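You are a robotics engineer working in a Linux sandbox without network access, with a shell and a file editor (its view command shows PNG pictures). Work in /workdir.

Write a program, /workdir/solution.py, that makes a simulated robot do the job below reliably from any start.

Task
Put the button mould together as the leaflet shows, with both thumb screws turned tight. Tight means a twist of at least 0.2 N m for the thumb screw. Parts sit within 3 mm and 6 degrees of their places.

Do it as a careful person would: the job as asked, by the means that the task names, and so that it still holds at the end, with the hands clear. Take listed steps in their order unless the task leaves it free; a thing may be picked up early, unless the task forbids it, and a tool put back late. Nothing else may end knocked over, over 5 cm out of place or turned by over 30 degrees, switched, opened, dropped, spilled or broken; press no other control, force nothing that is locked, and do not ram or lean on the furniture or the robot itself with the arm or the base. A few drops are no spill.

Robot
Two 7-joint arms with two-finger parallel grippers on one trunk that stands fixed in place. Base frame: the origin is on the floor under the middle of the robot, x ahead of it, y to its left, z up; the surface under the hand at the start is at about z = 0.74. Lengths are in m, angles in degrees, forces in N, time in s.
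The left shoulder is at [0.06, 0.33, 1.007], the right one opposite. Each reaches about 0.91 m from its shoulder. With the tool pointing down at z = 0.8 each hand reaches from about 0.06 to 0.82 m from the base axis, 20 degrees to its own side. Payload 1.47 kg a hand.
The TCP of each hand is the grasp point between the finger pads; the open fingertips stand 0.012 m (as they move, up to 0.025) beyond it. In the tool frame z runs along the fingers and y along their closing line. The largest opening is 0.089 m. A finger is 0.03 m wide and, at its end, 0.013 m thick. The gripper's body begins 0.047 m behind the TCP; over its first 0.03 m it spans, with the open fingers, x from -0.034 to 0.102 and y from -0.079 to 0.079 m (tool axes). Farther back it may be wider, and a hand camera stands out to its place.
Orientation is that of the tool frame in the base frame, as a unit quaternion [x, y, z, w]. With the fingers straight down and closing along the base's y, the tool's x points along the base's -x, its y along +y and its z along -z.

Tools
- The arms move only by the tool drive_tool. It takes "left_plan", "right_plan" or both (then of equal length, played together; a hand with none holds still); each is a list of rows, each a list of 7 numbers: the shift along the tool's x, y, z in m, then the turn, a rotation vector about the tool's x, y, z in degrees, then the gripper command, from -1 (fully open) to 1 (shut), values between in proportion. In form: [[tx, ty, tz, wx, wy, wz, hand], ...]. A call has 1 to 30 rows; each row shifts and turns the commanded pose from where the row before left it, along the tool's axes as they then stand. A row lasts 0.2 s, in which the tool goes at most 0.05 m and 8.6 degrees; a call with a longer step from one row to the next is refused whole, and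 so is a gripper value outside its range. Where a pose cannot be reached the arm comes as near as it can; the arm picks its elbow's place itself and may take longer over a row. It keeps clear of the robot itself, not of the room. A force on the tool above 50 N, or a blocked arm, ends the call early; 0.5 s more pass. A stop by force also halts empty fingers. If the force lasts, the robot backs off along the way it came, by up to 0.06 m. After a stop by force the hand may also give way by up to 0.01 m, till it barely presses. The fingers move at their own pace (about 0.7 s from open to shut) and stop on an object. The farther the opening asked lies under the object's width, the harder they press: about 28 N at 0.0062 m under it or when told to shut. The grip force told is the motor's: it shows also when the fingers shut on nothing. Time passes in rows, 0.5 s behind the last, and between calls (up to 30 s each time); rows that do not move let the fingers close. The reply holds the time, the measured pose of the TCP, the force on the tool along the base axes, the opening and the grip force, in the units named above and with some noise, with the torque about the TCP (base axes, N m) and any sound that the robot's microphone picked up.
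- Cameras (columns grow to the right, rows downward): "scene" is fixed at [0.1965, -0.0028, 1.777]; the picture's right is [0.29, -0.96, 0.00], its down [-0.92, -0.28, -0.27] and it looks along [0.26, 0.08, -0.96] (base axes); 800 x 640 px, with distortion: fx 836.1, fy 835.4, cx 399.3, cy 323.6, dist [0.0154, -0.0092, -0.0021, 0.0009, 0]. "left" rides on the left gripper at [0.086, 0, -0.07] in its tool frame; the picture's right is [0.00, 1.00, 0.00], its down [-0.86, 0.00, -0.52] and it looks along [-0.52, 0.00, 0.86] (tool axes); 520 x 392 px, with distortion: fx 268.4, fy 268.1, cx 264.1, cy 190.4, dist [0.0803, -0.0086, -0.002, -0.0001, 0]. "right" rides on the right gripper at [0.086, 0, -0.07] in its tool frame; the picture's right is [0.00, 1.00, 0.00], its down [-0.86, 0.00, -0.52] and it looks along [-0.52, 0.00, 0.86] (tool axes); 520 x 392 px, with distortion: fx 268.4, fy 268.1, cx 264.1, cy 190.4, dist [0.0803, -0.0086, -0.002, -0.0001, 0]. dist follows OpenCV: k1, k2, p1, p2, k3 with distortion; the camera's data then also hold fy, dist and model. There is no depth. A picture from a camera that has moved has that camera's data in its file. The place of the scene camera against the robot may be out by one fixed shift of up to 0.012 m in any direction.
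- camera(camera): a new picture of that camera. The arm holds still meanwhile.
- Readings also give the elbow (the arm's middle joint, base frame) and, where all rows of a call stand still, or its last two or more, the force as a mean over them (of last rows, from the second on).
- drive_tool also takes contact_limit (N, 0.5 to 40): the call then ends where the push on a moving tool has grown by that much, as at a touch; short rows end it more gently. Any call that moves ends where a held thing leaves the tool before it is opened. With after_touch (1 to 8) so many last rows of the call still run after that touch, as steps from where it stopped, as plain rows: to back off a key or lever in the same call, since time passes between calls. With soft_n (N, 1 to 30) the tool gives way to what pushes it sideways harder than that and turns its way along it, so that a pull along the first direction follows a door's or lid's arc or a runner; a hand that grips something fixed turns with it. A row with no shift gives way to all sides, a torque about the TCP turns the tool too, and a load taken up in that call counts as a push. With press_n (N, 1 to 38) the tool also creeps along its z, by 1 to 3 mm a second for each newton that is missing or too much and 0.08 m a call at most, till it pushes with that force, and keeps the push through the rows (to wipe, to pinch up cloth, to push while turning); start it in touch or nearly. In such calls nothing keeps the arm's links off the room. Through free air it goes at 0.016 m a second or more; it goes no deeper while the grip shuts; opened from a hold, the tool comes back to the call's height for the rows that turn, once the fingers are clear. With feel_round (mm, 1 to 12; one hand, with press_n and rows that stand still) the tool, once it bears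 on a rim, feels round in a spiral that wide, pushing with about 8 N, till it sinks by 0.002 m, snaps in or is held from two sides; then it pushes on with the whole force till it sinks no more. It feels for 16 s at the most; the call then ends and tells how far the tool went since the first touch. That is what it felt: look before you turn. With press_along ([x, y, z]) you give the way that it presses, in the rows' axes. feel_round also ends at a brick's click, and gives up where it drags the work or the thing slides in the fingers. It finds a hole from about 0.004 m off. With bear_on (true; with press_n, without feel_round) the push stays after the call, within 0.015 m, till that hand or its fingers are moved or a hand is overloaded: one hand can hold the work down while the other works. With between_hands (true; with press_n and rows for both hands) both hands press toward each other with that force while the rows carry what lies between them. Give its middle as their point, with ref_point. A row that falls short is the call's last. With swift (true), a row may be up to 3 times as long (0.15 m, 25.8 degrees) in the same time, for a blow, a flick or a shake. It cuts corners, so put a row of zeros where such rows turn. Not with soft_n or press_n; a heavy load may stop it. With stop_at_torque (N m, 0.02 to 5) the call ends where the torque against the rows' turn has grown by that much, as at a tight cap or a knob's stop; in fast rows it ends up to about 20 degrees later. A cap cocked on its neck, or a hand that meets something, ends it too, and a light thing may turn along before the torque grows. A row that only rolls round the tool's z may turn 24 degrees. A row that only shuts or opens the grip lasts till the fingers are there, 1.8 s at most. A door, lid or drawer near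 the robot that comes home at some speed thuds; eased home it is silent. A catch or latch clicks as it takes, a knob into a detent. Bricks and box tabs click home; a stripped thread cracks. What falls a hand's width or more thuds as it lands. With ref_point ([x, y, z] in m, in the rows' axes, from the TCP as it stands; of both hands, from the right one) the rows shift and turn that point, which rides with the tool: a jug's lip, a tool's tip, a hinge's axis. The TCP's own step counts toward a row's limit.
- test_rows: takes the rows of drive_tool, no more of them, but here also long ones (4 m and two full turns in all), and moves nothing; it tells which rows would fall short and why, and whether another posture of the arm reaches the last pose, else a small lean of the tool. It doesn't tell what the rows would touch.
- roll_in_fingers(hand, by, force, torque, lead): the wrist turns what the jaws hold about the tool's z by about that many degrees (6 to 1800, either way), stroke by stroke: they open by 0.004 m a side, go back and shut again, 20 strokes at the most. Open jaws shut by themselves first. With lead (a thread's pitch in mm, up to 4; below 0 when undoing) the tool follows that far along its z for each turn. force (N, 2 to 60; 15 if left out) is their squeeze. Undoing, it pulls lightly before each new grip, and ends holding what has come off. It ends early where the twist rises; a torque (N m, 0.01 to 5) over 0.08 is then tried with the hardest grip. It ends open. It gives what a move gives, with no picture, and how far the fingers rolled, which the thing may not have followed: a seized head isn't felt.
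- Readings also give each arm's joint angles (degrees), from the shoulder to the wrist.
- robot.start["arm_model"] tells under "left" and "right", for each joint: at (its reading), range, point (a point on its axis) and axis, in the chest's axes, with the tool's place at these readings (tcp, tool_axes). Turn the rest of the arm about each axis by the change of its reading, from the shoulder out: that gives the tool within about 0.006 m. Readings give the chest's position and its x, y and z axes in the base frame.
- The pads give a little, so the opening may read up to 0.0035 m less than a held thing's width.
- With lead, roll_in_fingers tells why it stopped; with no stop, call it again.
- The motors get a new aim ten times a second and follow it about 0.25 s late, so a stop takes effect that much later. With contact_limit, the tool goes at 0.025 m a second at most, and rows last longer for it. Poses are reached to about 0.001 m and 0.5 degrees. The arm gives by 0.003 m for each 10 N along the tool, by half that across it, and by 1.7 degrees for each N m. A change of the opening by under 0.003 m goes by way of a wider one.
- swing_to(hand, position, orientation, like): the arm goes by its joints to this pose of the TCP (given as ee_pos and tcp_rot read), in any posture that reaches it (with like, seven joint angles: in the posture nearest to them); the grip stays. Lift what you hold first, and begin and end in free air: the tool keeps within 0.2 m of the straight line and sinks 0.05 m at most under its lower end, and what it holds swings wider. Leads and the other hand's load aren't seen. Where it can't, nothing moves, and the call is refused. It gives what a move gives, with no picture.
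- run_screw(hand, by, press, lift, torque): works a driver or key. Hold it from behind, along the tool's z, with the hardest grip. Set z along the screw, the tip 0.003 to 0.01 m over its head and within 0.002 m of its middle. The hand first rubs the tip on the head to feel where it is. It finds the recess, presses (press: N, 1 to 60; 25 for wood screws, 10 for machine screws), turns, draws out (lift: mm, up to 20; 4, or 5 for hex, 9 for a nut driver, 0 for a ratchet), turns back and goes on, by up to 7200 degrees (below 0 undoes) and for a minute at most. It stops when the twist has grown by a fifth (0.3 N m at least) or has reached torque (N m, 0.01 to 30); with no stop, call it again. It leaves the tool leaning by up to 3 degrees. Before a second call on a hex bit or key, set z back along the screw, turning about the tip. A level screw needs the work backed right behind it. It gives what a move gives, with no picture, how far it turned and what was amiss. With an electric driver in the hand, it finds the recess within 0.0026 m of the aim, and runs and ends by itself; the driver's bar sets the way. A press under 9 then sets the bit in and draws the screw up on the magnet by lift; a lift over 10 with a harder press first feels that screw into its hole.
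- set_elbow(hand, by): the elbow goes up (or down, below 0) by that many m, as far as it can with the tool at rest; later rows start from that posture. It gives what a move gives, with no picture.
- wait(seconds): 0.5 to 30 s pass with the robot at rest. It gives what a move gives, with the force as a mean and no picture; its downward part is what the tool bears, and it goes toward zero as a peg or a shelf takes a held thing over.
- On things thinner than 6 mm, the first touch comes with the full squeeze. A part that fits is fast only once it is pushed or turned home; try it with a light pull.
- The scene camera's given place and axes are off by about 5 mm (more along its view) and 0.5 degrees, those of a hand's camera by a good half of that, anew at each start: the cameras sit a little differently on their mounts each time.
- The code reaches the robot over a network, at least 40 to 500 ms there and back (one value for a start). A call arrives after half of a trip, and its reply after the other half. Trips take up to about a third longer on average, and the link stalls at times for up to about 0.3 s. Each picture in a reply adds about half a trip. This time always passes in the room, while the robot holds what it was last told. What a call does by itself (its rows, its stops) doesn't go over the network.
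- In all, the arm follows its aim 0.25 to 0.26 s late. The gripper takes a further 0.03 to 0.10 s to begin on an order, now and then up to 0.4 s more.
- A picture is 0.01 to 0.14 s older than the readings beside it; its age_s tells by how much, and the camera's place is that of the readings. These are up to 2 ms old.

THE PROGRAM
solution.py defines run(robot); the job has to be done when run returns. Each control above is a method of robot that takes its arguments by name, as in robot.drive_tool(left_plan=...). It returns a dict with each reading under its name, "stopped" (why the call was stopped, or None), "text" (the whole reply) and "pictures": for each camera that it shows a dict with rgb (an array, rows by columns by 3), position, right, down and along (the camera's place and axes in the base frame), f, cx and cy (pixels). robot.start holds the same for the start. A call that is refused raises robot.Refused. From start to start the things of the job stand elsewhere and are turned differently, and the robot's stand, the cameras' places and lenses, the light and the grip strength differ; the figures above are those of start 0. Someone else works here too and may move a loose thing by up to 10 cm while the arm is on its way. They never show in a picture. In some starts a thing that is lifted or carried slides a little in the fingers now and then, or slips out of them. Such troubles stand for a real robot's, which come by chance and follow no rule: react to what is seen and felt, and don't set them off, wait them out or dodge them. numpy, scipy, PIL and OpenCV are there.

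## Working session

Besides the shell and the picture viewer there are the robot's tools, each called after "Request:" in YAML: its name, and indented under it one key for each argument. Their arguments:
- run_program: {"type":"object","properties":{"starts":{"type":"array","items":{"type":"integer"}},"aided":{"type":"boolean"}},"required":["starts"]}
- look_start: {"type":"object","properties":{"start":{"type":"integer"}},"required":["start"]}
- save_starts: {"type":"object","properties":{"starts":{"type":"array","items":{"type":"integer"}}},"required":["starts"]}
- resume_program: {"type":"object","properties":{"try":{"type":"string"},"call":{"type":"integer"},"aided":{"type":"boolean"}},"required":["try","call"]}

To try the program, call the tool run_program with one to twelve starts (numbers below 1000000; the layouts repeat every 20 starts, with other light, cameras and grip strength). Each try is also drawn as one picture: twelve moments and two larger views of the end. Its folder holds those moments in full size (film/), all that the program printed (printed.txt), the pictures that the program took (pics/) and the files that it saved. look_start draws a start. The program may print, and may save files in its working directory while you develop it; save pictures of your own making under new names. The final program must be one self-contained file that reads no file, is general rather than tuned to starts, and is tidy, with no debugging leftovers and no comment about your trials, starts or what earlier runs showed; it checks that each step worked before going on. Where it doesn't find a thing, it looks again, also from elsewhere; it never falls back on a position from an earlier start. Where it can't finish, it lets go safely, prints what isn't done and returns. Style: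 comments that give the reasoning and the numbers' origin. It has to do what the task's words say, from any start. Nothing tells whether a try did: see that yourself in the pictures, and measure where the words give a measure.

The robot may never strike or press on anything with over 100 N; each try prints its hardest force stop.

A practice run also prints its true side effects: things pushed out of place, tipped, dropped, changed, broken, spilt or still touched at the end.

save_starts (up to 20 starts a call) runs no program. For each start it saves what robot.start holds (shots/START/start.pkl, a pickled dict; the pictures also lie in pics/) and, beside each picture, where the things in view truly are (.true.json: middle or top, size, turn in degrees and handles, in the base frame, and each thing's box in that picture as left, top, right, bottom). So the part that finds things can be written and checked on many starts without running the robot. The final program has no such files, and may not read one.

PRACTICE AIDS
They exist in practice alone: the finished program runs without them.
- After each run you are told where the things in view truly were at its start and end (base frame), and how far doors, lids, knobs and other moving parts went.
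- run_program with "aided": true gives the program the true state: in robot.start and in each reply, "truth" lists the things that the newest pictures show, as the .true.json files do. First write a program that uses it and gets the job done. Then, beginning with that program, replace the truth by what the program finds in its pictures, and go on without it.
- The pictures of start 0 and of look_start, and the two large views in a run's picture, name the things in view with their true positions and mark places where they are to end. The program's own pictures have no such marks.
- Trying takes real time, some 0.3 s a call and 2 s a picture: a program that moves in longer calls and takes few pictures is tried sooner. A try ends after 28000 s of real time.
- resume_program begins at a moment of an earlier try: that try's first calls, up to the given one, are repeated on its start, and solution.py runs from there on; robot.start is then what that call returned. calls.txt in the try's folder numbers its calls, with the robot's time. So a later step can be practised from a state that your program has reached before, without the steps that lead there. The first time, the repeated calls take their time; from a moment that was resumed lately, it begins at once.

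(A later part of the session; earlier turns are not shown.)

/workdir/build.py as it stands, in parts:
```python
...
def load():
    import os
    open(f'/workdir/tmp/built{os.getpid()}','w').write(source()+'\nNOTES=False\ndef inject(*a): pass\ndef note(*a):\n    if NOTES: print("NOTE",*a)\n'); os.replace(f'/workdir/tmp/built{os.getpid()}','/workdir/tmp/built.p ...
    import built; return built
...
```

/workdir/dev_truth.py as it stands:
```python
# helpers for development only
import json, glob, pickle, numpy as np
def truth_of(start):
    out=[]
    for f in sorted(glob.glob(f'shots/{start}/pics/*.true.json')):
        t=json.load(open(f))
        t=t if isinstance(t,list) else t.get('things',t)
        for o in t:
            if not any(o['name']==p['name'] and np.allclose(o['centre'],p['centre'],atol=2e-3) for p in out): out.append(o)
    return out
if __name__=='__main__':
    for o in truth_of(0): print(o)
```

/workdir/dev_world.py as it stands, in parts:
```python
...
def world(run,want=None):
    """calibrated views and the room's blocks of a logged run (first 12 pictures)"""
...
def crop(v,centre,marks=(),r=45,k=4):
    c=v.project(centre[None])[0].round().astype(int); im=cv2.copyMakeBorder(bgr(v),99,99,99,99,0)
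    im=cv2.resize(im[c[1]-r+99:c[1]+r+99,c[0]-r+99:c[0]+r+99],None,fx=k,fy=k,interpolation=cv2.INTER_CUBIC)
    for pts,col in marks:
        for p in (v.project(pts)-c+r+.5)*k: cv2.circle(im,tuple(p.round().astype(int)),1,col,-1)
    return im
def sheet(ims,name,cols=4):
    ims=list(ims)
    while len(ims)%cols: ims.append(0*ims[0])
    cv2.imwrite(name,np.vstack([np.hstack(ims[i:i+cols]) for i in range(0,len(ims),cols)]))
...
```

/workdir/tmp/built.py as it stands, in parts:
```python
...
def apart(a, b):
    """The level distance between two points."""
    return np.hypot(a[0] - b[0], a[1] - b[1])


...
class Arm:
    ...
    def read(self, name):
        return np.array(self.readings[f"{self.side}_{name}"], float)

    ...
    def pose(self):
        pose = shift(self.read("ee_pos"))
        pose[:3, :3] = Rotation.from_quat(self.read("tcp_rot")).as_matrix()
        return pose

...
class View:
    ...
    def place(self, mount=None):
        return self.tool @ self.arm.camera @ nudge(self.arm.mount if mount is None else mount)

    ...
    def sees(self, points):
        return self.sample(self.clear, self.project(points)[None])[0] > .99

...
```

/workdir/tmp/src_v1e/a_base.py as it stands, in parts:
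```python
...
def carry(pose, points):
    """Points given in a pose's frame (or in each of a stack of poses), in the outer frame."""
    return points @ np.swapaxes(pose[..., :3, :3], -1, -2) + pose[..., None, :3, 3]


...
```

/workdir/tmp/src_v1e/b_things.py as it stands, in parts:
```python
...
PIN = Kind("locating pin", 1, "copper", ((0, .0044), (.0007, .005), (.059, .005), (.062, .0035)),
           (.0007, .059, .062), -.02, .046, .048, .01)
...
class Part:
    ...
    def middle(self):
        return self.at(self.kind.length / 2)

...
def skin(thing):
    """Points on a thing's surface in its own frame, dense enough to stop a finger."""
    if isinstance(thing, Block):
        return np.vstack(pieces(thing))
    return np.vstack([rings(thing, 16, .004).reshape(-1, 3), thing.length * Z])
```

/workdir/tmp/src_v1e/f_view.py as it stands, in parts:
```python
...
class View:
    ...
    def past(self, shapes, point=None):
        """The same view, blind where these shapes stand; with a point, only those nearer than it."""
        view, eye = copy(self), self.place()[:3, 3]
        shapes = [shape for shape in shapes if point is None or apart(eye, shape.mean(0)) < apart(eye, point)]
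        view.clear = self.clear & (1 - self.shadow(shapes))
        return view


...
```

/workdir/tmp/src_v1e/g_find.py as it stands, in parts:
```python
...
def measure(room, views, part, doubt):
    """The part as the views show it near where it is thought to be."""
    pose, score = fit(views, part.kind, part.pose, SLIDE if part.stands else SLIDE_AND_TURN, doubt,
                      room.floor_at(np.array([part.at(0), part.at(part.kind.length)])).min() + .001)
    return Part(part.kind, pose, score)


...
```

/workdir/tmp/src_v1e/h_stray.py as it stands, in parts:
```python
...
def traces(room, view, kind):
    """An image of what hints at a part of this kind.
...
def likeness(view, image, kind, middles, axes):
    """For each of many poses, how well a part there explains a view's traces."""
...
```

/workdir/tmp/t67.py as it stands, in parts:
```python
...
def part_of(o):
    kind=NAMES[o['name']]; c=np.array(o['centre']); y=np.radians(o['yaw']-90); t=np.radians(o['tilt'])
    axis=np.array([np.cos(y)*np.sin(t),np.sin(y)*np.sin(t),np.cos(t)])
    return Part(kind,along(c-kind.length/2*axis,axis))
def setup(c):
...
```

Request:
run_program:
  starts: [216,218,219,220,222,223,224,225]
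  aided: true

```text
start 216: the program ran to its end; ended at 1267 s after 580 calls; force stops 0; side effects: none; picture: runs/027_start216/film.png
truly, at the start (base frame, m): guide pillar middle [0.36, 0.324, 0.778], turned 92.0 degrees; copper core middle [0.37, 0.425, 0.773], turned 154.0 degrees; die spring middle [0.281, 0.207, 0.751], turned -70.0 degrees; guide pillar middle [0.361, 0.277, 0.778], turned 92.0 degrees; copper core middle [0.635, 0.379, 0.773], turned 63.0 degrees; die spring middle [0.474, 0.22, 0.751], turned 12.0 degrees; guide pillar middle [0.363, 0.23, 0.778], turned 92.0 degrees; copper core middle [0.286, 0.274, 0.773], turned 74.0 degrees; die spring middle [0.647, 0.316, 0.751], turned 16.0 degrees; guide pillar middle [0.365, 0.183, 0.778], turned 92.0 degrees; copper core middle [0.609, 0.067, 0.773], turned 111.0 degrees; die spring middle [0.567, 0.341, 0.751], turned -154.0 degrees; brass locating pin middle [0.53, -0.036, 0.771], turned 91.0 degrees; stripper plate middle [0.518, -0.29, 0.777], turned -119.0 degrees; thumb screw middle [0.52, 0.108, 0.75], turned 110.0 degrees; thumb screw middle [0.582, -0.045, 0.75], turned -107.0 degrees
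truly, at the end (base frame, m): guide pillar middle [0.35, -0.076, 0.798], turned 30.0 degrees; copper core middle [0.366, 0.021, 0.793], turned 79.0 degrees; die spring middle [0.43, -0.077, 0.791], turned -75.0 degrees; guide pillar middle [0.351, 0.056, 0.798], turned 60.0 degrees; copper core middle [0.366, -0.041, 0.793], turned 3.0 degrees; die spring middle [0.43, 0.056, 0.791], turned 48.0 degrees; guide pillar middle [0.43, -0.076, 0.798], turned 78.0 degrees; copper core middle [0.415, -0.041, 0.793], turned 33.0 degrees; die spring middle [0.35, -0.076, 0.791], turned -58.0 degrees; guide pillar middle [0.43, 0.056, 0.798], turned 28.0 degrees; copper core middle [0.414, 0.021, 0.793], turned 96.0 degrees; die spring middle [0.351, 0.056, 0.791], turned 147.0 degrees; brass locating pin middle [0.346, -0.01, 0.791], turned 135.0 degrees; stripper plate middle [0.391, -0.01, 0.824], turned -90.0 degrees; thumb screw middle [0.39, 0.056, 0.812], turned 25.0 degrees; thumb screw middle [0.39, -0.076, 0.812], turned 179.0 degrees
drops {('spring', 1): 0.63, ('pillar', 1): 0.66, ('screw', 2): 0.82}
While fitting pillar 1: test drop of the pillar.
While fitting spring 1: test drop of the spring.
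While fitting thumb screw 2: test drop of the screw.
The mould is assembled and both screws are tight.
calls 580 sim 1266.7 real 1740 cpu 259

start 218: the program ran to its end; ended at 1234 s after 565 calls; force stops 0; side effects: none; picture: runs/027_start218/film.png
truly, at the start (base frame, m): guide pillar middle [0.431, 0.349, 0.778], turned 92.0 degrees; copper core middle [0.646, 0.191, 0.773], turned -28.0 degrees; die spring middle [0.636, 0.119, 0.751], turned -4.0 degrees; guide pillar middle [0.432, 0.302, 0.778], turned 92.0 degrees; copper core middle [0.682, 0.308, 0.773], turned -34.0 degrees; die spring middle [0.493, 0.136, 0.751], turned 17.0 degrees; guide pillar middle [0.434, 0.255, 0.778], turned 92.0 degrees; copper core middle [0.57, 0.408, 0.773], turned 106.0 degrees; die spring middle [0.618, 0.033, 0.751], turned -170.0 degrees; guide pillar middle [0.435, 0.208, 0.778], turned 92.0 degrees; copper core middle [0.445, 0.127, 0.773], turned 98.0 degrees; die spring middle [0.591, 0.325, 0.751], turned 8.0 degrees; brass locating pin middle [0.568, 0.021, 0.771], turned 90.0 degrees; stripper plate middle [0.491, -0.315, 0.777], turned -96.0 degrees; thumb screw middle [0.358, 0.203, 0.749], turned 153.0 degrees; thumb screw middle [0.641, -0.062, 0.75], turned 148.0 degrees
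truly, at the end (base frame, m): guide pillar middle [0.4, -0.076, 0.798], turned 1.0 degrees; copper core middle [0.464, -0.04, 0.793], turned -58.0 degrees; die spring middle [0.4, 0.056, 0.791], turned 30.0 degrees; guide pillar middle [0.4, 0.056, 0.798], turned 48.0 degrees; copper core middle [0.416, 0.021, 0.793], turned -64.0 degrees; die spring middle [0.48, 0.056, 0.791], turned -44.0 degrees; guide pillar middle [0.48, -0.076, 0.798], turned 75.0 degrees; copper core middle [0.416, -0.041, 0.793], turned 46.0 degrees; die spring middle [0.48, -0.076, 0.791], turned 165.0 degrees; guide pillar middle [0.48, 0.056, 0.798], turned 59.0 degrees; copper core middle [0.464, 0.022, 0.793], turned 82.0 degrees; brass locating pin middle [0.396, -0.01, 0.791], turned 105.0 degrees; stripper plate middle [0.44, -0.01, 0.824], turned -90.0 degrees; thumb screw middle [0.44, 0.056, 0.812], turned -66.0 degrees; thumb screw middle [0.44, -0.076, 0.812], turned -13.0 degrees; parts block middle [0.46, 0.28, 0.749], turned -88.0 degrees
drops {('spring', 4): 0.12, ('screw', 2): 0.43, ('spring', 2): 0.27}
While fitting spring 2: test drop of the spring.
While fitting spring 3: test drop of the spring.
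While fitting thumb screw 1: test drop of the screw.
The mould is assembled and both screws are tight.
calls 565 sim 1234.2 real 1586 cpu 217

start 219: the program ran to its end; ended at 1413 s after 609 calls; force stops 0; side effects: none; picture: runs/027_start219/film.png
truly, at the start (base frame, m): guide pillar middle [0.422, 0.33, 0.778], turned 90.0 degrees; copper core middle [0.56, 0.312, 0.773], turned -88.0 degrees; die spring middle [0.35, 0.399, 0.751], turned -146.0 degrees; guide pillar middle [0.422, 0.283, 0.778], turned 90.0 degrees; copper core middle [0.77, 0.191, 0.773], turned -160.0 degrees; die spring middle [0.639, 0.048, 0.751], turned -75.0 degrees; guide pillar middle [0.422, 0.236, 0.778], turned 90.0 degrees; copper core middle [0.337, 0.186, 0.773], turned 75.0 degrees; die spring middle [0.433, 0.125, 0.751], turned -65.0 degrees; guide pillar middle [0.422, 0.189, 0.778], turned 90.0 degrees; copper core middle [0.621, 0.131, 0.773], turned 173.0 degrees; die spring middle [0.649, -0.103, 0.751], turned -90.0 degrees; brass locating pin middle [0.574, -0.007, 0.771], turned 85.0 degrees; stripper plate middle [0.507, -0.234, 0.777], turned -99.0 degrees; thumb screw middle [0.639, -0.158, 0.75], turned 62.0 degrees; thumb screw middle [0.635, 0.258, 0.75], turned -120.0 degrees
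truly, at the end (base frame, m): guide pillar middle [0.4, -0.076, 0.798], turned -136.0 degrees; copper core middle [0.416, 0.021, 0.793], turned -134.0 degrees; die spring middle [0.4, -0.076, 0.791], turned 135.0 degrees; guide pillar middle [0.4, 0.056, 0.798], turned 45.0 degrees; copper core middle [0.416, -0.041, 0.793], turned 95.0 degrees; die spring middle [0.4, 0.055, 0.791], turned -76.0 degrees; guide pillar middle [0.48, -0.076, 0.798], turned 58.0 degrees; copper core middle [0.464, -0.041, 0.793], turned 45.0 degrees; guide pillar middle [0.48, 0.056, 0.798], turned 15.0 degrees; copper core middle [0.464, 0.021, 0.793], turned 157.0 degrees; die spring middle [0.479, -0.075, 0.791], turned -118.0 degrees; brass locating pin middle [0.396, -0.01, 0.791], turned 120.0 degrees; stripper plate middle [0.44, -0.01, 0.824], turned -90.0 degrees; thumb screw middle [0.44, 0.056, 0.812], turned -16.0 degrees; thumb screw middle [0.44, -0.076, 0.812], turned -137.0 degrees; parts block middle [0.45, 0.26, 0.749], turned -90.0 degrees
drops {('pillar', 4): 0.13, ('spring', 4): 0.06, ('screw', 1): -0.25}
While freeing the screws: test drop of the screw.
While fitting pillar 4: test drop of the pillar.
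While fitting spring 4: test drop of the spring.
The mould is assembled and both screws are tight.
calls 609 sim 1412.7 real 1978 cpu 359

start 220: the program ran to its end; ended at 1697 s after 706 calls; force stops 0; side effects: none; picture: runs/027_start220/film.png
truly, at the start (base frame, m): guide pillar middle [0.437, 0.333, 0.778], turned 88.0 degrees; copper core middle [0.345, 0.411, 0.773], turned 32.0 degrees; die spring middle [0.567, 0.367, 0.751], turned -17.0 degrees; guide pillar middle [0.436, 0.286, 0.778], turned 88.0 degrees; copper core middle [0.476, 0.418, 0.773], turned 136.0 degrees; die spring middle [0.341, 0.059, 0.751], turned -76.0 degrees; guide pillar middle [0.434, 0.239, 0.778], turned 88.0 degrees; copper core middle [0.565, 0.304, 0.773], turned 81.0 degrees; die spring middle [0.573, 0.195, 0.751], turned -153.0 degrees; guide pillar middle [0.433, 0.192, 0.778], turned 88.0 degrees; copper core middle [0.54, 0.133, 0.773], turned 44.0 degrees; die spring middle [0.328, 0.281, 0.751], turned 146.0 degrees; brass locating pin middle [0.569, 0.005, 0.771], turned 85.0 degrees; stripper plate middle [0.432, -0.311, 0.777], turned -118.0 degrees; thumb screw middle [0.353, 0.189, 0.75], turned -53.0 degrees; thumb screw middle [0.605, -0.181, 0.75], turned 10.0 degrees
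truly, at the end (base frame, m): guide pillar middle [0.437, 0.333, 0.778], turned 88.0 degrees; copper core middle [0.388, 0.431, 0.754], turned -67.0 degrees; die spring middle [0.567, 0.367, 0.751], turned -17.0 degrees; guide pillar middle [0.436, 0.286, 0.778], turned 88.0 degrees; copper core middle [0.416, 0.021, 0.793], turned 79.0 degrees; die spring middle [0.341, 0.059, 0.751], turned -76.0 degrees; guide pillar middle [0.434, 0.239, 0.778], turned 88.0 degrees; copper core middle [0.464, -0.04, 0.793], turned 40.0 degrees; die spring middle [0.573, 0.195, 0.751], turned -153.0 degrees; guide pillar middle [0.433, 0.192, 0.778], turned 88.0 degrees; copper core middle [0.464, 0.022, 0.793], turned 38.0 degrees; die spring middle [0.328, 0.281, 0.751], turned 146.0 degrees; brass locating pin middle [0.569, 0.005, 0.771], turned 85.0 degrees; stripper plate middle [0.432, -0.311, 0.777], turned -118.0 degrees; thumb screw middle [0.353, 0.189, 0.75], turned -53.0 degrees; thumb screw middle [0.605, -0.181, 0.75], turned 10.0 degrees
drops {('core', 1): 0.31, ('spring', 2): 0.62, ('pin', 1): 0.49}
While fitting core 1: test drop of the core.
While fitting core 3: a swing of the left arm was stopped: stopped (left hand): the held thing left the tool; the commanded pose is now the measured one.
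While fitting core 4: no core was found.
While fitting core 4: no core was found.
While fitting core 4: no core was found.
While fitting core 4: no core was found.
While fitting core 4: no core was found.
While fitting core 4: no core was found.
While fitting core 4: no core was found.
Not done: fitting core 4, fitting locating pin 1, fitting pillar 1, fitting pillar 2, fitting pillar 3, fitting pillar 4, fitting spring 1, fitting spring 2, fitting spring 3, fitting spring 4, fitting the stripper plate, fitting thumb screw 1, fitting thumb screw 2, tightening screw 1, tightening screw 2, trying screw 1 again, the final check.
calls 706 sim 1697.2 real 3015 cpu 1038

start 222: the program ran to its end; ended at 2204 s after 1043 calls; force stops 0; side effects: none; picture: runs/027_start222/film.png
truly, at the start (base frame, m): guide pillar middle [0.395, 0.368, 0.778], turned 96.0 degrees; copper core middle [0.559, 0.356, 0.773], turned -17.0 degrees; die spring middle [0.504, 0.471, 0.751], turned 83.0 degrees; guide pillar middle [0.4, 0.321, 0.778], turned 96.0 degrees; copper core middle [0.617, 0.056, 0.773], turned -153.0 degrees; die spring middle [0.622, 0.343, 0.751], turned 64.0 degrees; guide pillar middle [0.405, 0.274, 0.778], turned 96.0 degrees; copper core middle [0.312, 0.258, 0.773], turned -18.0 degrees; die spring middle [0.35, 0.484, 0.751], turned 173.0 degrees; guide pillar middle [0.41, 0.228, 0.778], turned 96.0 degrees; copper core middle [0.353, 0.427, 0.773], turned 130.0 degrees; die spring middle [0.616, -0.013, 0.751], turned -85.0 degrees; brass locating pin middle [0.515, 0.068, 0.771], turned 93.0 degrees; stripper plate middle [0.408, -0.229, 0.777], turned -97.0 degrees; thumb screw middle [0.567, 0.252, 0.75], turned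 -115.0 degrees; thumb screw middle [0.277, 0.081, 0.75], turned -150.0 degrees
truly, at the end (base frame, m): guide pillar middle [0.35, -0.026, 0.798], turned 45.0 degrees; copper core middle [0.366, 0.071, 0.793], turned 41.0 degrees; die spring middle [0.35, 0.106, 0.791], turned 83.0 degrees; guide pillar middle [0.35, 0.106, 0.798], turned 58.0 degrees; copper core middle [0.413, 0.071, 0.793], turned -168.0 degrees; die spring middle [0.431, -0.026, 0.791], turned 22.0 degrees; guide pillar middle [0.43, -0.026, 0.798], turned 76.0 degrees; copper core middle [0.414, 0.009, 0.793], turned -48.0 degrees; die spring middle [0.453, 0.497, 0.75], turned 68.0 degrees; guide pillar middle [0.43, 0.106, 0.798], turned 76.0 degrees; copper core middle [0.366, 0.009, 0.793], turned 25.0 degrees; die spring middle [0.43, 0.106, 0.791], turned -161.0 degrees; brass locating pin middle [0.346, 0.04, 0.791], turned 122.0 degrees; stripper plate middle [0.408, -0.229, 0.777], turned -97.0 degrees; thumb screw middle [0.568, 0.253, 0.75], turned -115.0 degrees; thumb screw middle [0.553, -0.252, 0.75], turned -90.0 degrees
drops {('spring', 2): 0.84, ('core', 3): 0.45, ('spring', 4): 0.19}
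While fitting core 3: test drop of the core.
While fitting spring 2: test drop of the spring.
While fitting spring 3: test drop of the spring.
While fitting spring 4: no spring was found.
While fitting spring 4: no spring was found.
While fitting spring 4: no spring was found.
While fitting spring 4: no spring was found.
While fitting spring 4: no spring was found.
While fitting spring 4: no spring was found.
While fitting spring 4: no spring was found.
Not done: fitting spring 4, fitting the stripper plate, fitting thumb screw 1, fitting thumb screw 2, tightening screw 1, tightening screw 2, trying screw 1 again, the final check.
calls 1043 sim 2204.3 real 3051 cpu 790

start 223: the program ran to its end; ended at 2321 s after 1180 calls; force stops 0; side effects: none; picture: runs/027_start223/film.png
truly, at the start (base frame, m): guide pillar middle [0.346, 0.294, 0.778], turned 99.0 degrees; copper core middle [0.523, 0.363, 0.773], turned 64.0 degrees; die spring middle [0.479, 0.301, 0.751], turned -170.0 degrees; guide pillar middle [0.353, 0.247, 0.778], turned 99.0 degrees; copper core middle [0.59, 0.048, 0.773], turned -56.0 degrees; die spring middle [0.625, 0.339, 0.751], turned 50.0 degrees; guide pillar middle [0.36, 0.201, 0.778], turned 99.0 degrees; copper core middle [0.292, -0.107, 0.773], turned -179.0 degrees; die spring middle [0.538, 0.096, 0.751], turned 112.0 degrees; guide pillar middle [0.367, 0.154, 0.778], turned 99.0 degrees; copper core middle [0.598, -0.041, 0.773], turned 155.0 degrees; brass locating pin middle [0.535, -0.103, 0.771], turned 86.0 degrees; stripper plate middle [0.357, -0.316, 0.777], turned -89.0 degrees; thumb screw middle [0.581, 0.143, 0.75], turned -180.0 degrees; thumb screw middle [0.514, 0.179, 0.75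], turned -33.0 degrees; parts block middle [0.535, -0.103, 0.76], turned -94.0 degrees
truly, at the end (base frame, m): guide pillar middle [0.35, -0.076, 0.798], turned -4.0 degrees; copper core middle [0.366, -0.041, 0.793], turned -26.0 degrees; die spring middle [0.43, -0.076, 0.791], turned 161.0 degrees; guide pillar middle [0.35, 0.056, 0.798], turned 60.0 degrees; copper core middle [0.366, 0.021, 0.793], turned -56.0 degrees; die spring middle [0.351, -0.076, 0.791], turned -9.0 degrees; guide pillar middle [0.43, -0.076, 0.798], turned 75.0 degrees; copper core middle [0.414, 0.021, 0.793], turned -179.0 degrees; die spring middle [0.43, 0.056, 0.791], turned 52.0 degrees; guide pillar middle [0.43, 0.056, 0.798], turned 51.0 degrees; copper core middle [0.414, -0.041, 0.793], turned 169.0 degrees; die spring middle [0.349, 0.056, 0.791], turned 108.0 degrees; brass locating pin middle [0.346, -0.01, 0.791], turned 105.0 degrees; stripper plate middle [0.391, -0.009, 0.825], turned -90.0 degrees; thumb screw middle [0.39, 0.056, 0.819], turned -51.0 degrees; thumb screw middle [0.375, 0.14, 0.766], turned -9.0 degrees
drops {('core', 2): 0.89, ('pillar', 4): 0.3, ('screw', 1): 0.99}
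While fitting core 2: test drop of the core.
While fitting core 2: stopped in row 3 (right hand): the held thing left the tool; the commanded pose is now the measured one.
While fitting pillar 4: test drop of the pillar.
While fitting thumb screw 1: test drop of the screw.
While fitting thumb screw 2: no thumb screw was found.
While fitting thumb screw 2: no thumb screw was found.
While fitting thumb screw 2: no thumb screw was found.
While fitting thumb screw 2: no thumb screw was found.
While fitting thumb screw 2: no thumb screw was found.
While fitting thumb screw 2: no thumb screw was found.
While fitting thumb screw 2: no thumb screw was found.
Not done: fitting thumb screw 2, tightening screw 1, tightening screw 2, trying screw 1 again, the final check.
calls 1180 sim 2320.8 real 3172 cpu 756

start 224: the program ran to its end; ended at 1742 s after 576 calls; force stops 0; side effects: none; picture: runs/027_start224/film.png
truly, at the start (base frame, m): guide pillar middle [0.533, 0.292, 0.778], turned 84.0 degrees; copper core middle [0.686, 0.225, 0.773], turned 46.0 degrees; die spring middle [0.695, 0.084, 0.751], turned -24.0 degrees; guide pillar middle [0.528, 0.245, 0.778], turned 84.0 degrees; copper core middle [0.676, 0.166, 0.773], turned -171.0 degrees; die spring middle [0.559, 0.356, 0.751], turned -33.0 degrees; guide pillar middle [0.524, 0.198, 0.778], turned 84.0 degrees; copper core middle [0.664, 0.287, 0.773], turned -37.0 degrees; die spring middle [0.607, 0.374, 0.751], turned -163.0 degrees; guide pillar middle [0.519, 0.152, 0.778], turned 84.0 degrees; copper core middle [0.763, 0.0, 0.773], turned -103.0 degrees; die spring middle [0.455, 0.386, 0.751], turned 61.0 degrees; brass locating pin middle [0.678, -0.13, 0.771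], turned 93.0 degrees; stripper plate middle [0.557, -0.315, 0.777], turned -66.0 degrees; thumb screw middle [0.442, 0.189, 0.75], turned -32.0 degrees; thumb screw middle [0.494, -0.157, 0.75], turned -63.0 degrees
truly, at the end (base frame, m): guide pillar middle [0.533, 0.292, 0.778], turned 84.0 degrees; copper core middle [0.564, -0.041, 0.793], turned 16.0 degrees; die spring middle [0.695, 0.084, 0.751], turned -24.0 degrees; guide pillar middle [0.528, 0.245, 0.778], turned 84.0 degrees; copper core middle [0.564, 0.021, 0.793], turned -78.0 degrees; die spring middle [0.559, 0.356, 0.751], turned -33.0 degrees; guide pillar middle [0.524, 0.198, 0.778], turned 84.0 degrees; copper core middle [0.516, 0.021, 0.793], turned -67.0 degrees; die spring middle [0.607, 0.374, 0.751], turned -163.0 degrees; guide pillar middle [0.519, 0.152, 0.778], turned 84.0 degrees; copper core middle [0.516, -0.041, 0.793], turned 124.0 degrees; die spring middle [0.455, 0.386, 0.751], turned 61.0 degrees; brass locating pin middle [0.522, -0.012, 0.811], turned 111.0 degrees; stripper plate middle [0.557, -0.315, 0.777], turned -66.0 degrees; thumb screw middle [0.442, 0.189, 0.75], turned -32.0 degrees; thumb screw middle [0.494, -0.157, 0.75], turned -63.0 degrees
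drops {('pin', 1): 0.89, ('core', 1): 0.97, ('core', 3): 0.39}
While fitting core 1: test drop of the core.
While fitting core 2: test drop of the core.
While fitting locating pin 1: test drop of the pin.
While fitting locating pin 1: no locating pin was found.
While fitting locating pin 1: no locating pin was found.
While fitting locating pin 1: no locating pin is within reach.
While fitting locating pin 1: no locating pin is within reach.
While fitting locating pin 1: no locating pin is within reach.
While fitting locating pin 1: no locating pin is within reach.
Not done: fitting locating pin 1, fitting pillar 1, fitting pillar 2, fitting pillar 3, fitting pillar 4, fitting spring 1, fitting spring 2, fitting spring 3, fitting spring 4, fitting the stripper plate, fitting thumb screw 1, fitting thumb screw 2, tightening screw 1, tightening screw 2, trying screw 1 again, the final check.
calls 576 sim 1742.0 real 3034 cpu 1043

start 225: the program ran to its end; ended at 1384 s after 634 calls; force stops 0; side effects: none; picture: runs/027_start225/film.png
truly, at the start (base frame, m): guide pillar middle [0.322, 0.38, 0.778], turned 90.0 degrees; copper core middle [0.306, 0.173, 0.773], turned -124.0 degrees; die spring middle [0.462, 0.217, 0.751], turned 164.0 degrees; guide pillar middle [0.322, 0.333, 0.778], turned 90.0 degrees; copper core middle [0.46, 0.313, 0.773], turned 99.0 degrees; die spring middle [0.368, 0.17, 0.751], turned -140.0 degrees; guide pillar middle [0.322, 0.286, 0.778], turned 90.0 degrees; copper core middle [0.262, 0.264, 0.773], turned 122.0 degrees; die spring middle [0.472, 0.158, 0.751], turned 109.0 degrees; guide pillar middle [0.322, 0.239, 0.778], turned 90.0 degrees; copper core middle [0.522, 0.345, 0.773], turned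 -162.0 degrees; die spring middle [0.246, 0.16, 0.751], turned 54.0 degrees; brass locating pin middle [0.473, 0.021, 0.771], turned 85.0 degrees; stripper plate middle [0.471, -0.169, 0.777], turned -101.0 degrees; thumb screw middle [0.521, 0.181, 0.75], turned 161.0 degrees; thumb screw middle [0.539, 0.021, 0.75], turned 10.0 degrees
truly, at the end (base frame, m): guide pillar middle [0.3, -0.026, 0.798], turned 31.0 degrees; copper core middle [0.364, 0.071, 0.793], turned -139.0 degrees; die spring middle [0.3, -0.025, 0.791], turned 123.0 degrees; guide pillar middle [0.3, 0.106, 0.798], turned 127.0 degrees; copper core middle [0.316, 0.071, 0.793], turned 54.0 degrees; die spring middle [0.38, 0.106, 0.791], turned -166.0 degrees; guide pillar middle [0.38, -0.026, 0.798], turned 78.0 degrees; copper core middle [0.364, 0.009, 0.793], turned 107.0 degrees; die spring middle [0.379, -0.025, 0.791], turned 79.0 degrees; guide pillar middle [0.38, 0.106, 0.798], turned 58.0 degrees; copper core middle [0.316, 0.009, 0.793], turned 153.0 degrees; brass locating pin middle [0.296, 0.04, 0.791], turned 30.0 degrees; stripper plate middle [0.339, 0.04, 0.825], turned -90.0 degrees; thumb screw middle [0.34, 0.106, 0.819], turned -176.0 degrees; thumb screw middle [0.431, -0.035, 0.749], turned 39.0 degrees; empty jug shell middle [0.474, -0.552, 0.84], turned -70.0 degrees
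drops {('pillar', 3): 0.18, ('spring', 1): 0.24, ('screw', 2): 0.61}
While fitting pillar 3: test drop of the pillar.
While fitting spring 1: test drop of the spring.
While fitting thumb screw 2: test drop of the screw.
While fitting thumb screw 2: the thumb screw had to be pushed into the open.
While fitting thumb screw 2: no thumb screw is within reach.
While fitting thumb screw 2: no thumb screw is within reach.
While fitting thumb screw 2: no thumb screw is within reach.
While fitting thumb screw 2: no thumb screw is within reach.
While fitting thumb screw 2: no thumb screw is within reach.
Not done: fitting thumb screw 2, tightening screw 1, tightening screw 2, trying screw 1 again, the final check.
calls 634 sim 1384.0 real 3243 cpu 1290
```

```bash
cd /workdir; cp tmp/solution_v1.py solution.py; for s in 220 222 223 224 225; do echo == $s; grep -m1 "NOTE limits" runs/027_start$s/trace.txt; done; cat > tmp/t77.py <<'E'
import sys; sys.path.insert(0,'/workdir')
from dev_world import *
import built as B
ims=[]
for s,c in ((220,(.388,.431,.754)),(222,(.453,.497,.75)),(223,(.375,.14,.766)),(224,(.522,-.012,.811)),(225,(.431,-.035,.749))):
    run=f'027_start{s}'; T=open(f'runs/{run}/trace.txt').read(); last=int(re.findall(r'#(\d+) camera',T)[-1]); c=np.array(c)
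    room,V=world(run,lambda n,arm:n>last-110 and apart(arm.pose[:3,3],c)<.2)
    V=[v for v in V[12:] if v.sees(c[None])[0]]; V.sort(key=lambda v:np.linalg.norm(v.place()[:3,3]-c)); print(s,[(v.n,np.round(v.tool[:3,3]*1000).tolist()) for v in V[:4]])
    row=[crop(v,c,r=70,k=2) for v in V[:4]]; ims+=row+[row[0]*0]*(4-len(row)); del room,V
sheet(ims,'tmp/m.png',4)
E
ulimit -v 3300000; export OMP_NUM_THREADS=1; timeout 500 python3 tmp/t77.py
```

```text
== 220
NOTE limits 0.30100000000000016 -0.5149999999999999 0.478000000000001 [ 0.73 -0.01] 0.8683080673217773
== 222
NOTE limits 0.2530000000000001 -0.47299999999999986 0.5290000000000009 [0.67 0.1 ] 0.7653381824493408
== 223
NOTE limits 0.2500000000000001 -0.5149999999999999 0.484000000000001 [0.68 0.09] 0.8419957756996155
== 224
NOTE limits 0.40300000000000025 -0.5239999999999999 0.484000000000001 [ 0.81 -0.1 ] 0.883833646774292
== 225
NOTE limits 0.1960000000000001 -0.46099999999999985 0.5350000000000011 [0.62 0.05] 0.8367404341697693
220 [(695, [464.0, 262.0, 900.0]), (622, [464.0, 261.0, 900.0]), (693, [464.0, 261.0, 900.0]), (620, [464.0, 261.0, 901.0])]
222 [(958, [431.0, 300.0, 900.0]), (1032, [431.0, 299.0, 900.0]), (956, [432.0, 300.0, 899.0]), (1030, [431.0, 300.0, 900.0])]
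223 [(1166, [384.0, 229.0, 900.0]), (1094, [384.0, 229.0, 900.0]), (1168, [384.0, 229.0, 900.0]), (1096, [385.0, 229.0, 900.0])]
224 [(526, [416.0, -69.0, 1066.0]), (509, [445.0, 80.0, 1065.0]), (487, [446.0, 80.0, 1065.0]), (562, [445.0, 81.0, 1066.0])]
225 [(539, [425.0, -49.0, 900.0]), (537, [426.0, -49.0, 900.0]), (627, [431.0, -35.0, 899.0]), (629, [430.0, -34.0, 900.0])]
```

View /workdir/tmp/m.png

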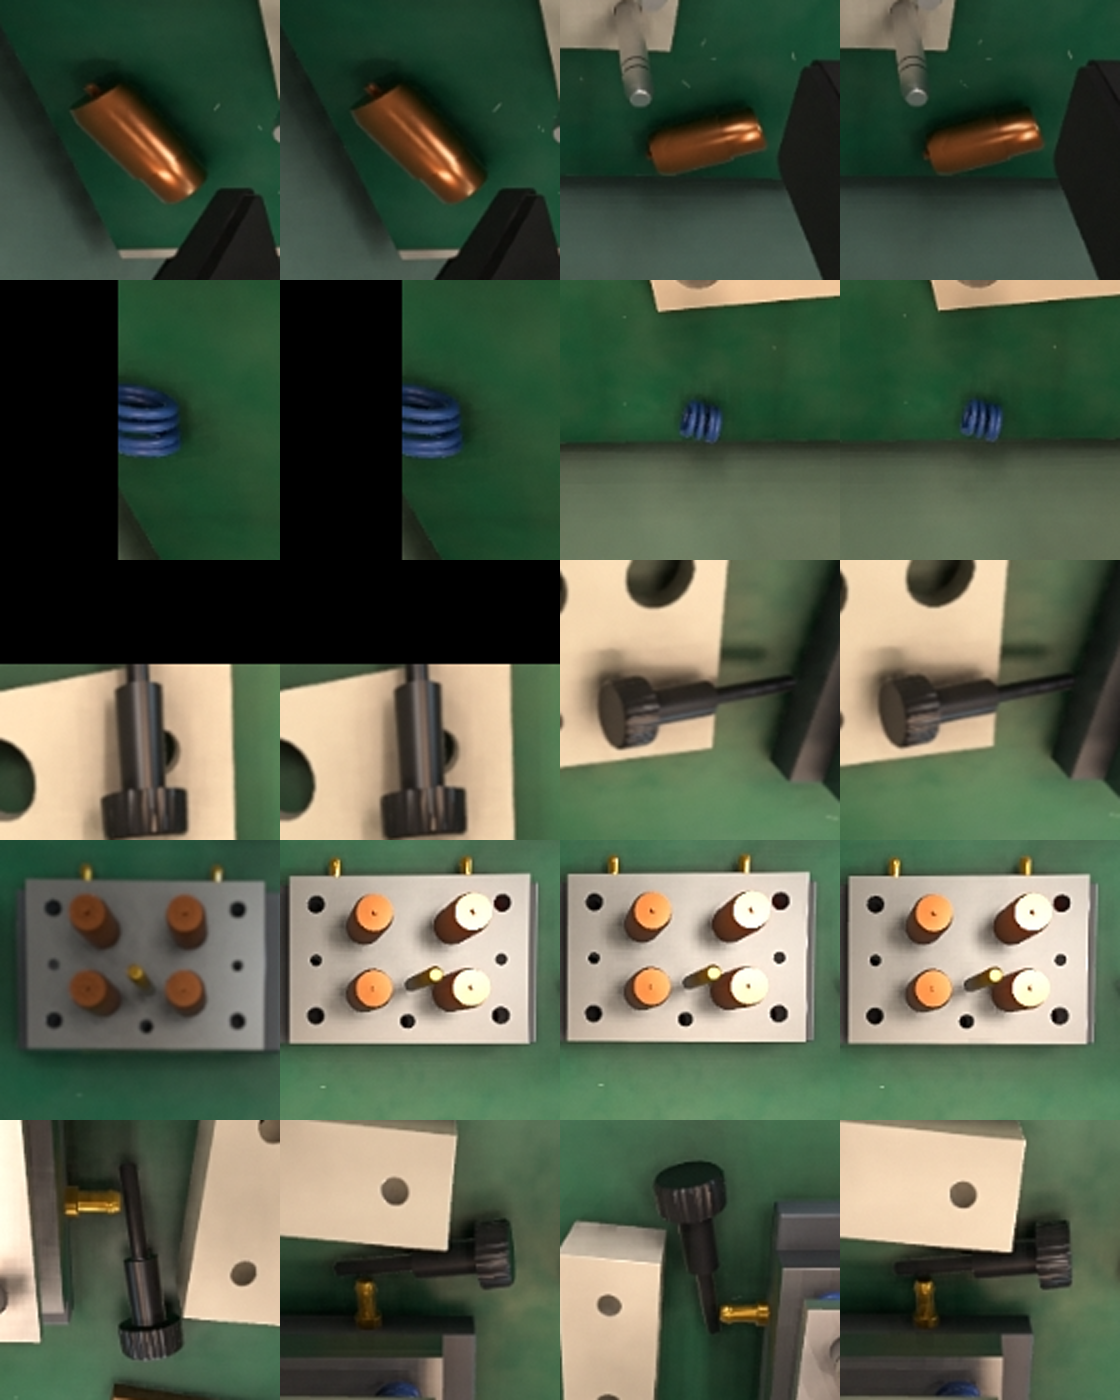

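```bash
cd /workdir; t(){ awk -v n=$2 '/TROUBLE/{k++} k==n' runs/027_start$1/trace.txt | grep -E "$3" | cut -c1-${4:-220} | head -${5:-14}; }; echo 220; t 220 4 "NOTE (core|stock|stray|  ->)" ; t 220 4 "swing_to" 130 30 | awk '{print $1,$3,$4,$5,$6,$7,$8}' | head -30 | tr '\n' ';'; echo; echo 222; t 222 5 "NOTE (spring|stock|stray|  ->)"; echo 223; t 223 6 "NOTE (thumb|stock|stray|  ->)" 200 22
```

```text
220
NOTE core () []
NOTE core (True,) [([402.0, 426.0], 0.38), ([371.0, 412.0], 0.3), ([388.0, 411.0], 0.3), ([431.0, 429.0], 0.28)]
NOTE core (False,) [([389.0, 431.0], 0.79), ([385.0, 429.0], 0.71), ([369.0, 422.0], 0.27), ([371.0, 425.0], 0.31), ([410.0, 440.0], 0.32), ([408.0, 438.0], 0.32), ([396.0, 456.0], 0.26), ([399.0, 454.0], 0.32), ([383.0,
NOTE stock {'base': [440.0, -10.0], 'stripper plate': [432.0, -311.0], 'pillar rack': [463.0, 262.0], 'pin block': [570.0, 5.0]} [1, 0, 0, 0, 0]
NOTE core () []
NOTE core (True,) [([312.0, -498.0], 0.24), ([402.0, 426.0], 0.38), ([381.0, 419.0], 0.34), ([364.0, 414.0], 0.28)]
NOTE core (False,) [([389.0, 430.0], 0.77), ([390.0, 431.0], 0.53), ([370.0, 421.0], 0.3), ([372.0, 422.0], 0.34), ([409.0, 439.0], 0.36), ([411.0, 439.0], 0.31), ([396.0, 457.0], 0.3), ([398.0, 453.0], 0.29), ([382.0, 4
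NOTE stock {'base': [440.0, -10.0], 'stripper plate': [432.0, -311.0], 'pillar rack': [463.0, 261.0], 'pin block': [569.0, 6.0]} [1, 0, 0, 0, 0]
NOTE core () []
NOTE core (True,) []
NOTE core (False,) []
NOTE core () []
NOTE core (True,) []
NOTE core (False,) []
#341 left t=771.6 [ 593.3 80.9 1066.;#343 left t=773.9 [ 342.5 80.6 1065.8];#345 left t=775.9 [ 342.7 330.7 1065.5];#347 left t=778.3 [ 593.7 330.3 1065.5];#349 left t=780.6 [ 296.7 300.2 1079.8];#350 right t=782.2 [ 343.3 -228.6 1066.2];#352 right t=784.7 [ 593.6 -228.2 1066.4];#354 right t=816.6 [ 463.2 -368.5 1066.5];#356 right t=818.6 [ 313.8 -368.7 1066.8];#358 right t=821.6 [ 313.6 -68.3 1066.4];#360 right t=824.1 [ 463.1 -68.3 1065.9];#362 right t=826.3 [ 713.5 -67.9 1065.6];#364 right t=829.0 [ 714. -367.4 1065.9];#366 right t=831.3 [ 327.8 -420.7 1079.5];#367 left t=832.7 [ 312.9 370.5 1065.9];#369 left t=834.5 [ 313.7 200.2 1065.5];#371 left t=836.5 [ 463.7 200.8 1065.5];#373 left t=838.5 [ 463.1 370.7 1065.8];#375 left t=840.7 [ 449.6 120.1 1066.5];#376 left t=842.4 [ 713.1 370.2 1064.8];#378 left t=844.2 [ 713.3 200.6 1066.;#380 left t=876.7 [ 295.7 301.2 1079.5];#381 right t=881.2 [416.5 -41.4 899.9] F;#383 right t=884.2 [416.2 -40.9 899.8] F;#385 right t=887.2 [416.3 -41.5 899.9] F;#387 right t=893.5 [440. -10.4 900. ];#389 right t=896.6 [440. -10.2 900.1] F;#391 right t=899.6 [440.2 -10.5 900.2] F;#393 right t=908.0 [ 431.5 -311.2 900.2];#395 right t=911.0 [ 431.5 -310.9 899.9];
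222
NOTE spring (True, False) [([453.0, 497.0], 0.67), ([453.0, 495.0], 0.69), ([453.0, 494.0], 0.36), ([453.0, 495.0], 0.61), ([454.0, 493.0], 0.38)]
NOTE stock {'base': [390.0, 40.0], 'stripper plate': [408.0, -229.0], 'pillar rack': [430.0, 299.0], 'pin block': [515.0, 68.0]} [0, 0, 0, 1, 0]
NOTE spring (True, False) [([453.0, 495.0], 0.63), ([454.0, 496.0], 0.63), ([454.0, 496.0], 0.77), ([454.0, 497.0], 0.78), ([454.0, 497.0], 0.42)]
NOTE stock {'base': [390.0, 40.0], 'stripper plate': [408.0, -228.0], 'pillar rack': [430.0, 300.0], 'pin block': [514.0, 68.0]} [0, 0, 0, 1, 0]
NOTE spring (True, False) []
NOTE spring (True, False) []
NOTE spring (True, False) []
NOTE spring (True, False) []
223
NOTE thumb screw (False,) []
NOTE stock {'base': [390.0, -10.0], 'stripper plate': [390.0, -10.0], 'pillar rack': [385.0, 229.0], 'pin block': [536.0, -103.0]} [0, 0, 0, 0, 1]
NOTE thumb screw (False,) [([379.0, 91.0], 0.29), ([379.0, 95.0], 0.46), ([377.0, 129.0], 0.48), ([380.0, 129.0], 0.48)]
NOTE stock {'base': [390.0, -10.0], 'stripper plate': [390.0, -10.0], 'pillar rack': [385.0, 229.0], 'pin block': [536.0, -103.0]} [0, 0, 0, 0, 1]
NOTE thumb screw (False,) []
NOTE thumb screw (False,) []
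NOTE thumb screw (False,) []
NOTE stray thumb screw tilted_poses 0.56 [376.0, 133.0, 763.0] 63
NOTE   -> (0.44, 66)
NOTE thumb screw (False,) []
NOTE stray thumb screw tilted_poses 0.6 [447.0, -43.0, 788.0] 83
NOTE   -> (0.36, 97)
NOTE stray thumb screw tilted_poses 0.58 [448.0, -58.0, 788.0] 82
NOTE   -> (0.26, 81)
```

```bash
cd /workdir; t(){ awk -v n=$2 '/TROUBLE/{k++} k==n' runs/027_start$1/trace.txt | grep -E "$3" | cut -c1-${4:-220} | head -${5:-14}; }; t 224 3 "NOTE (stock|stray|  ->|seat)" 120 22;  echo ...; t 224 5 "NOTE (stock|stray|  ->|seat)" 120 22; echo ...; t 224 6 "NOTE (stock|stray|  ->|seat)" 120 12; echo 225;  grep -E "NOTE push" runs/027_start225/trace.txt; cat tmp/t60.py
```

```text
NOTE stock {'base': [540.0, -10.0], 'stripper plate': [558.0, -315.0], 'pillar rack': [555.0, 219.0], 'pin block': [678.
NOTE stock {'base': [540.0, -10.0], 'stripper plate': [558.0, -315.0], 'pillar rack': [555.0, 220.0], 'pin block': [678.
NOTE seat locating pin 3 [ 0.17 -2.84 25.19] 0.0 0.23
...
NOTE stray locating pin tilted_poses 0.64 [556.0, -527.0, 743.0] 89
NOTE   -> (0.68, 90)
NOTE stray locating pin tilted_poses 0.62 [543.0, -527.0, 742.0] 89
NOTE   -> (0.61, 90)
NOTE stray locating pin tilted_poses 0.61 [569.0, -526.0, 741.0] 89
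NOTE   -> (0.54, 90)
NOTE stray locating pin tilted_poses 0.6 [528.0, -525.0, 742.0] 89
NOTE   -> (0.57, 90)
NOTE stray locating pin tilted_poses 0.56 [582.0, -526.0, 742.0] 90
NOTE   -> (0.51, 90)
NOTE stock {'base': [540.0, -10.0], 'stripper plate': [559.0, -315.0], 'pillar rack': [555.0, 219.0], 'pin block': [679.
...
NOTE stray locating pin tilted_poses 0.61 [462.0, -526.0, 743.0] 90
NOTE   -> (0.56, 90)
NOTE stray locating pin tilted_poses 0.58 [479.0, -526.0, 746.0] 87
NOTE   -> (0.5, 90)
NOTE stray locating pin tilted_poses 0.58 [497.0, -526.0, 745.0] 90
NOTE   -> (0.52, 90)
NOTE stray locating pin tilted_poses 0.58 [559.0, -525.0, 744.0] 90
NOTE   -> (0.61, 90)
NOTE stray locating pin tilted_poses 0.57 [573.0, -526.0, 745.0] 89
NOTE   -> (0.57, 90)
NOTE stock {'base': [540.0, -10.0], 'stripper plate': [558.0, -315.0], 'pillar rack': [554.0, 219.0], 'pin block': [678.
225
NOTE push thumb screw [428.88 -30.56 749.57] [ -3.3  -18.71   0.  ] 20 [-0.   -0.02  0.  ]
"""The end scenes of failed drop tests, for the planner."""
import sys; sys.path.insert(0,'/workdir'); sys.path.insert(0,'/workdir/tmp')
from t57 import *
CASES={'024_start213':(SCREW,(.44,-.126),76,1),'024_start215':(SCREW,(.631,-.083),158,1),'024_start217':(PIN,(.457,.012),-166,0)}
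def scene(run):
    s=int(run[-3:])%20; kind,at,yaw,n=CASES[run]
    job=J(fake.Fake(B,s)); job.s=s; job.explore(); room=job.room
    if not os.path.exists(f'tmp/world_{run}.pkl'): world(run,lambda n,a:False)
    d=pickle.load(open(f'tmp/world_{run}.pkl','rb')); room.front,room.wall,room.neighbour,room.leaflet=d['lim']
    for k in KINDS:
        room.loose=[p for p in room.loose if p.kind is not k]
        if k is kind: break
        room.fitted+=[Part(k,room.seat(k,h)) for h in SEATS[k]]
    if kind is SCREW:
        room.blocks[PLATE]=room.blocks[BASE]@shift(PLATE_SEAT*Z); room.plate_is_on=True; room.fitted.append(Part(SCREW,shift(.007*Z)@room.seat(SCREW,SCREW_HOLES[1])))
    part=Part(kind,lying_pose(kind,shift((*at,0))@turn(Z,yaw-90))); room.loose.append(part); room.missing=lambda k:0
    return job,kind,SEATS[kind][0],part,run
def draw(job,part):
    room=job.room; im=np.full((400,400,3),255,np.uint8); c=part.middle
    g=np.stack(np.meshgrid(np.arange(400),np.arange(400),indexing='ij'),-1); P3=np.dstack([c[0]-(g[...,0]-200)/1500,c[1]-(g[...,1]-200)/1500,np.full((400,400),BENCH)])
    im[room.gap_to_walls(P3)<0]=200
    for pts,col in ((room.cloud(part),(0,0,0)),(carry(part.pose,skin(part.kind)),(0,0,255))):
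        for p in pts: cv2.circle(im,(int(200-(p[1]-c[1])*1500),int(200-(p[0]-c[0])*1500)),1,col,-1)
    return im
if __name__=='__main__':
  ims=[]
  for run in CASES:
    job,kind,hole,part,text=scene(run); room=job.room; cloud=room.cloud(part); print(run)
    for grip in kind.grips():
        rows=[]
        for pen,hold in lying_holds(grip,CROSSWISE):
            low=part.pose@hold; g=room.hand_gap(low[None],hand_boxes(grip.width,min(WIDEST,grip.width+.008)),cloud)[0]
            if g>.0005: rows.append((round(180-lean_of(low)),round(g*1000,1),[int(bool(best_reach(room,a,grip,part.pose[None],hold,cloud,a.joints,(.011,.007,.004),.1))) for a in job.arms]))
        print('  ',grip.pinch,round(grip.width,3),rows)
    ims.append(draw(job,part))
  films=[cv2.imread(sorted(glob.glob(f'runs/{r}/film/*'))[-1]) for r in CASES]
  cv2.imwrite('tmp/m.png',np.hstack(ims))
```

```bash
cd /workdir; cat > tmp/t78.py <<'E'
"""close-view groups near the unrecovered parts of run 027"""
import sys; sys.path.insert(0,'/workdir')
from dev_world import *
for s,name,c,lo,hi in ((224,'brass locating pin',(.522,-.012,.811),0,420),(223,'thumb screw',(.375,.14,.766),1100,1200)):
    run=f'027_start{s}'; T=open(f'runs/{run}/trace.txt').read(); first=int(re.findall(r'#(\d+) ',T.split('TROUBLE test drop of the '+name.split()[-1])[0])[-1]); lo=max(lo,first)
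    room,V=world(run,lambda n,arm:lo<n<hi and arm.opening>.085 and arm.pose[2,3]<1. and apart(arm.pose[:3,3],c)<.17)
    groups=[]
    for v in V[12:]:
        if groups and np.linalg.norm(groups[-1][-1].tool[:3,3]-v.tool[:3,3])<.004 and len(groups[-1])<3: groups[-1].append(v)
        else: groups.append([v])
    out=[]
    for g in groups[:4]:
        T={(o['name'],tuple(np.round(o['centre'],2))):o for v in g for o in v.truth}
        me=[o for o in T.values() if o['name']==name and apart(o['centre'],c)<.01]; print(run,g[0].n,len(g),np.round(g[0].tool[:3,3]*1000),me and me[0]['tilt'])
        if not me or len(g)<2: continue
        views=[dict(tool=v.tool,lens={k:x for k,x in v.lens.items() if k!='rgb'},rgb=v.rgb.astype(np.uint8),clear=v.clear,camera=v.arm.camera,mount=v.arm.mount,n=v.n) for v in g]
        out.append(dict(run=run,views=views,truth=list(T.values()),screws=me,spot=g[0].tool[:3,3],lim=(room.front,room.wall,room.neighbour,room.leaflet),blocks={b.name:p for b,p in room.blocks.items()}))
    pickle.dump(out,open(f'tmp/close_{run}.pkl','wb')); del room,V,groups
E
ulimit -v 3300000; export OMP_NUM_THREADS=1; timeout 400 python3 tmp/t78.py; cat > tmp/t79.py <<'E'
import sys; sys.path.insert(0,'/workdir'); sys.path.insert(0,'/workdir/tmp')
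from t67 import *
ims=[]
for c in pickle.load(open('tmp/close_027_start224.pkl','rb'))[:2]:
    room,views=setup(c); t=part_of(c['screws'][0]); known=[carry(p.pose,skin(p.kind)) for p in room.fitted]
    I=[traces(room,v.past(known),PIN) for v in views]; print([likeness(v,i,PIN,t.middle[None],t.pose[None,:3,2]).round(2) for v,i in zip(views,I)],measure(room,[v.past(known,t.middle) for v in views],t,.003).score)
    ims+=[crop(v,t.middle,r=90,k=1) for v in views]
    for v,i in zip(views,I):
        w=B.copy(v); w.rgb=np.dstack([i*255]*3); ims.append(crop(w,t.middle,r=90,k=1))
sheet(ims,'tmp/m.png',6)
E
timeout 100 python3 tmp/t79.py
```

```text
027_start224 333 3 [497. -10. 900.] 0
027_start224 339 3 [541. -10. 900.] 0
027_start224 418 1 [496. -10. 900.] 0
027_start223 1153 3 [390. -10. 900.] 76
027_start223 1159 3 [390. -10. 900.] 76
027_start223 1166 3 [384. 229. 900.] 76
[array([0.47], dtype=float32), array([0.73], dtype=float32), array([0.37], dtype=float32)] 0.8655172413793103
[array([0.06], dtype=float32), array([0.78], dtype=float32), array([0.01], dtype=float32)] 0.7839721254355401
```

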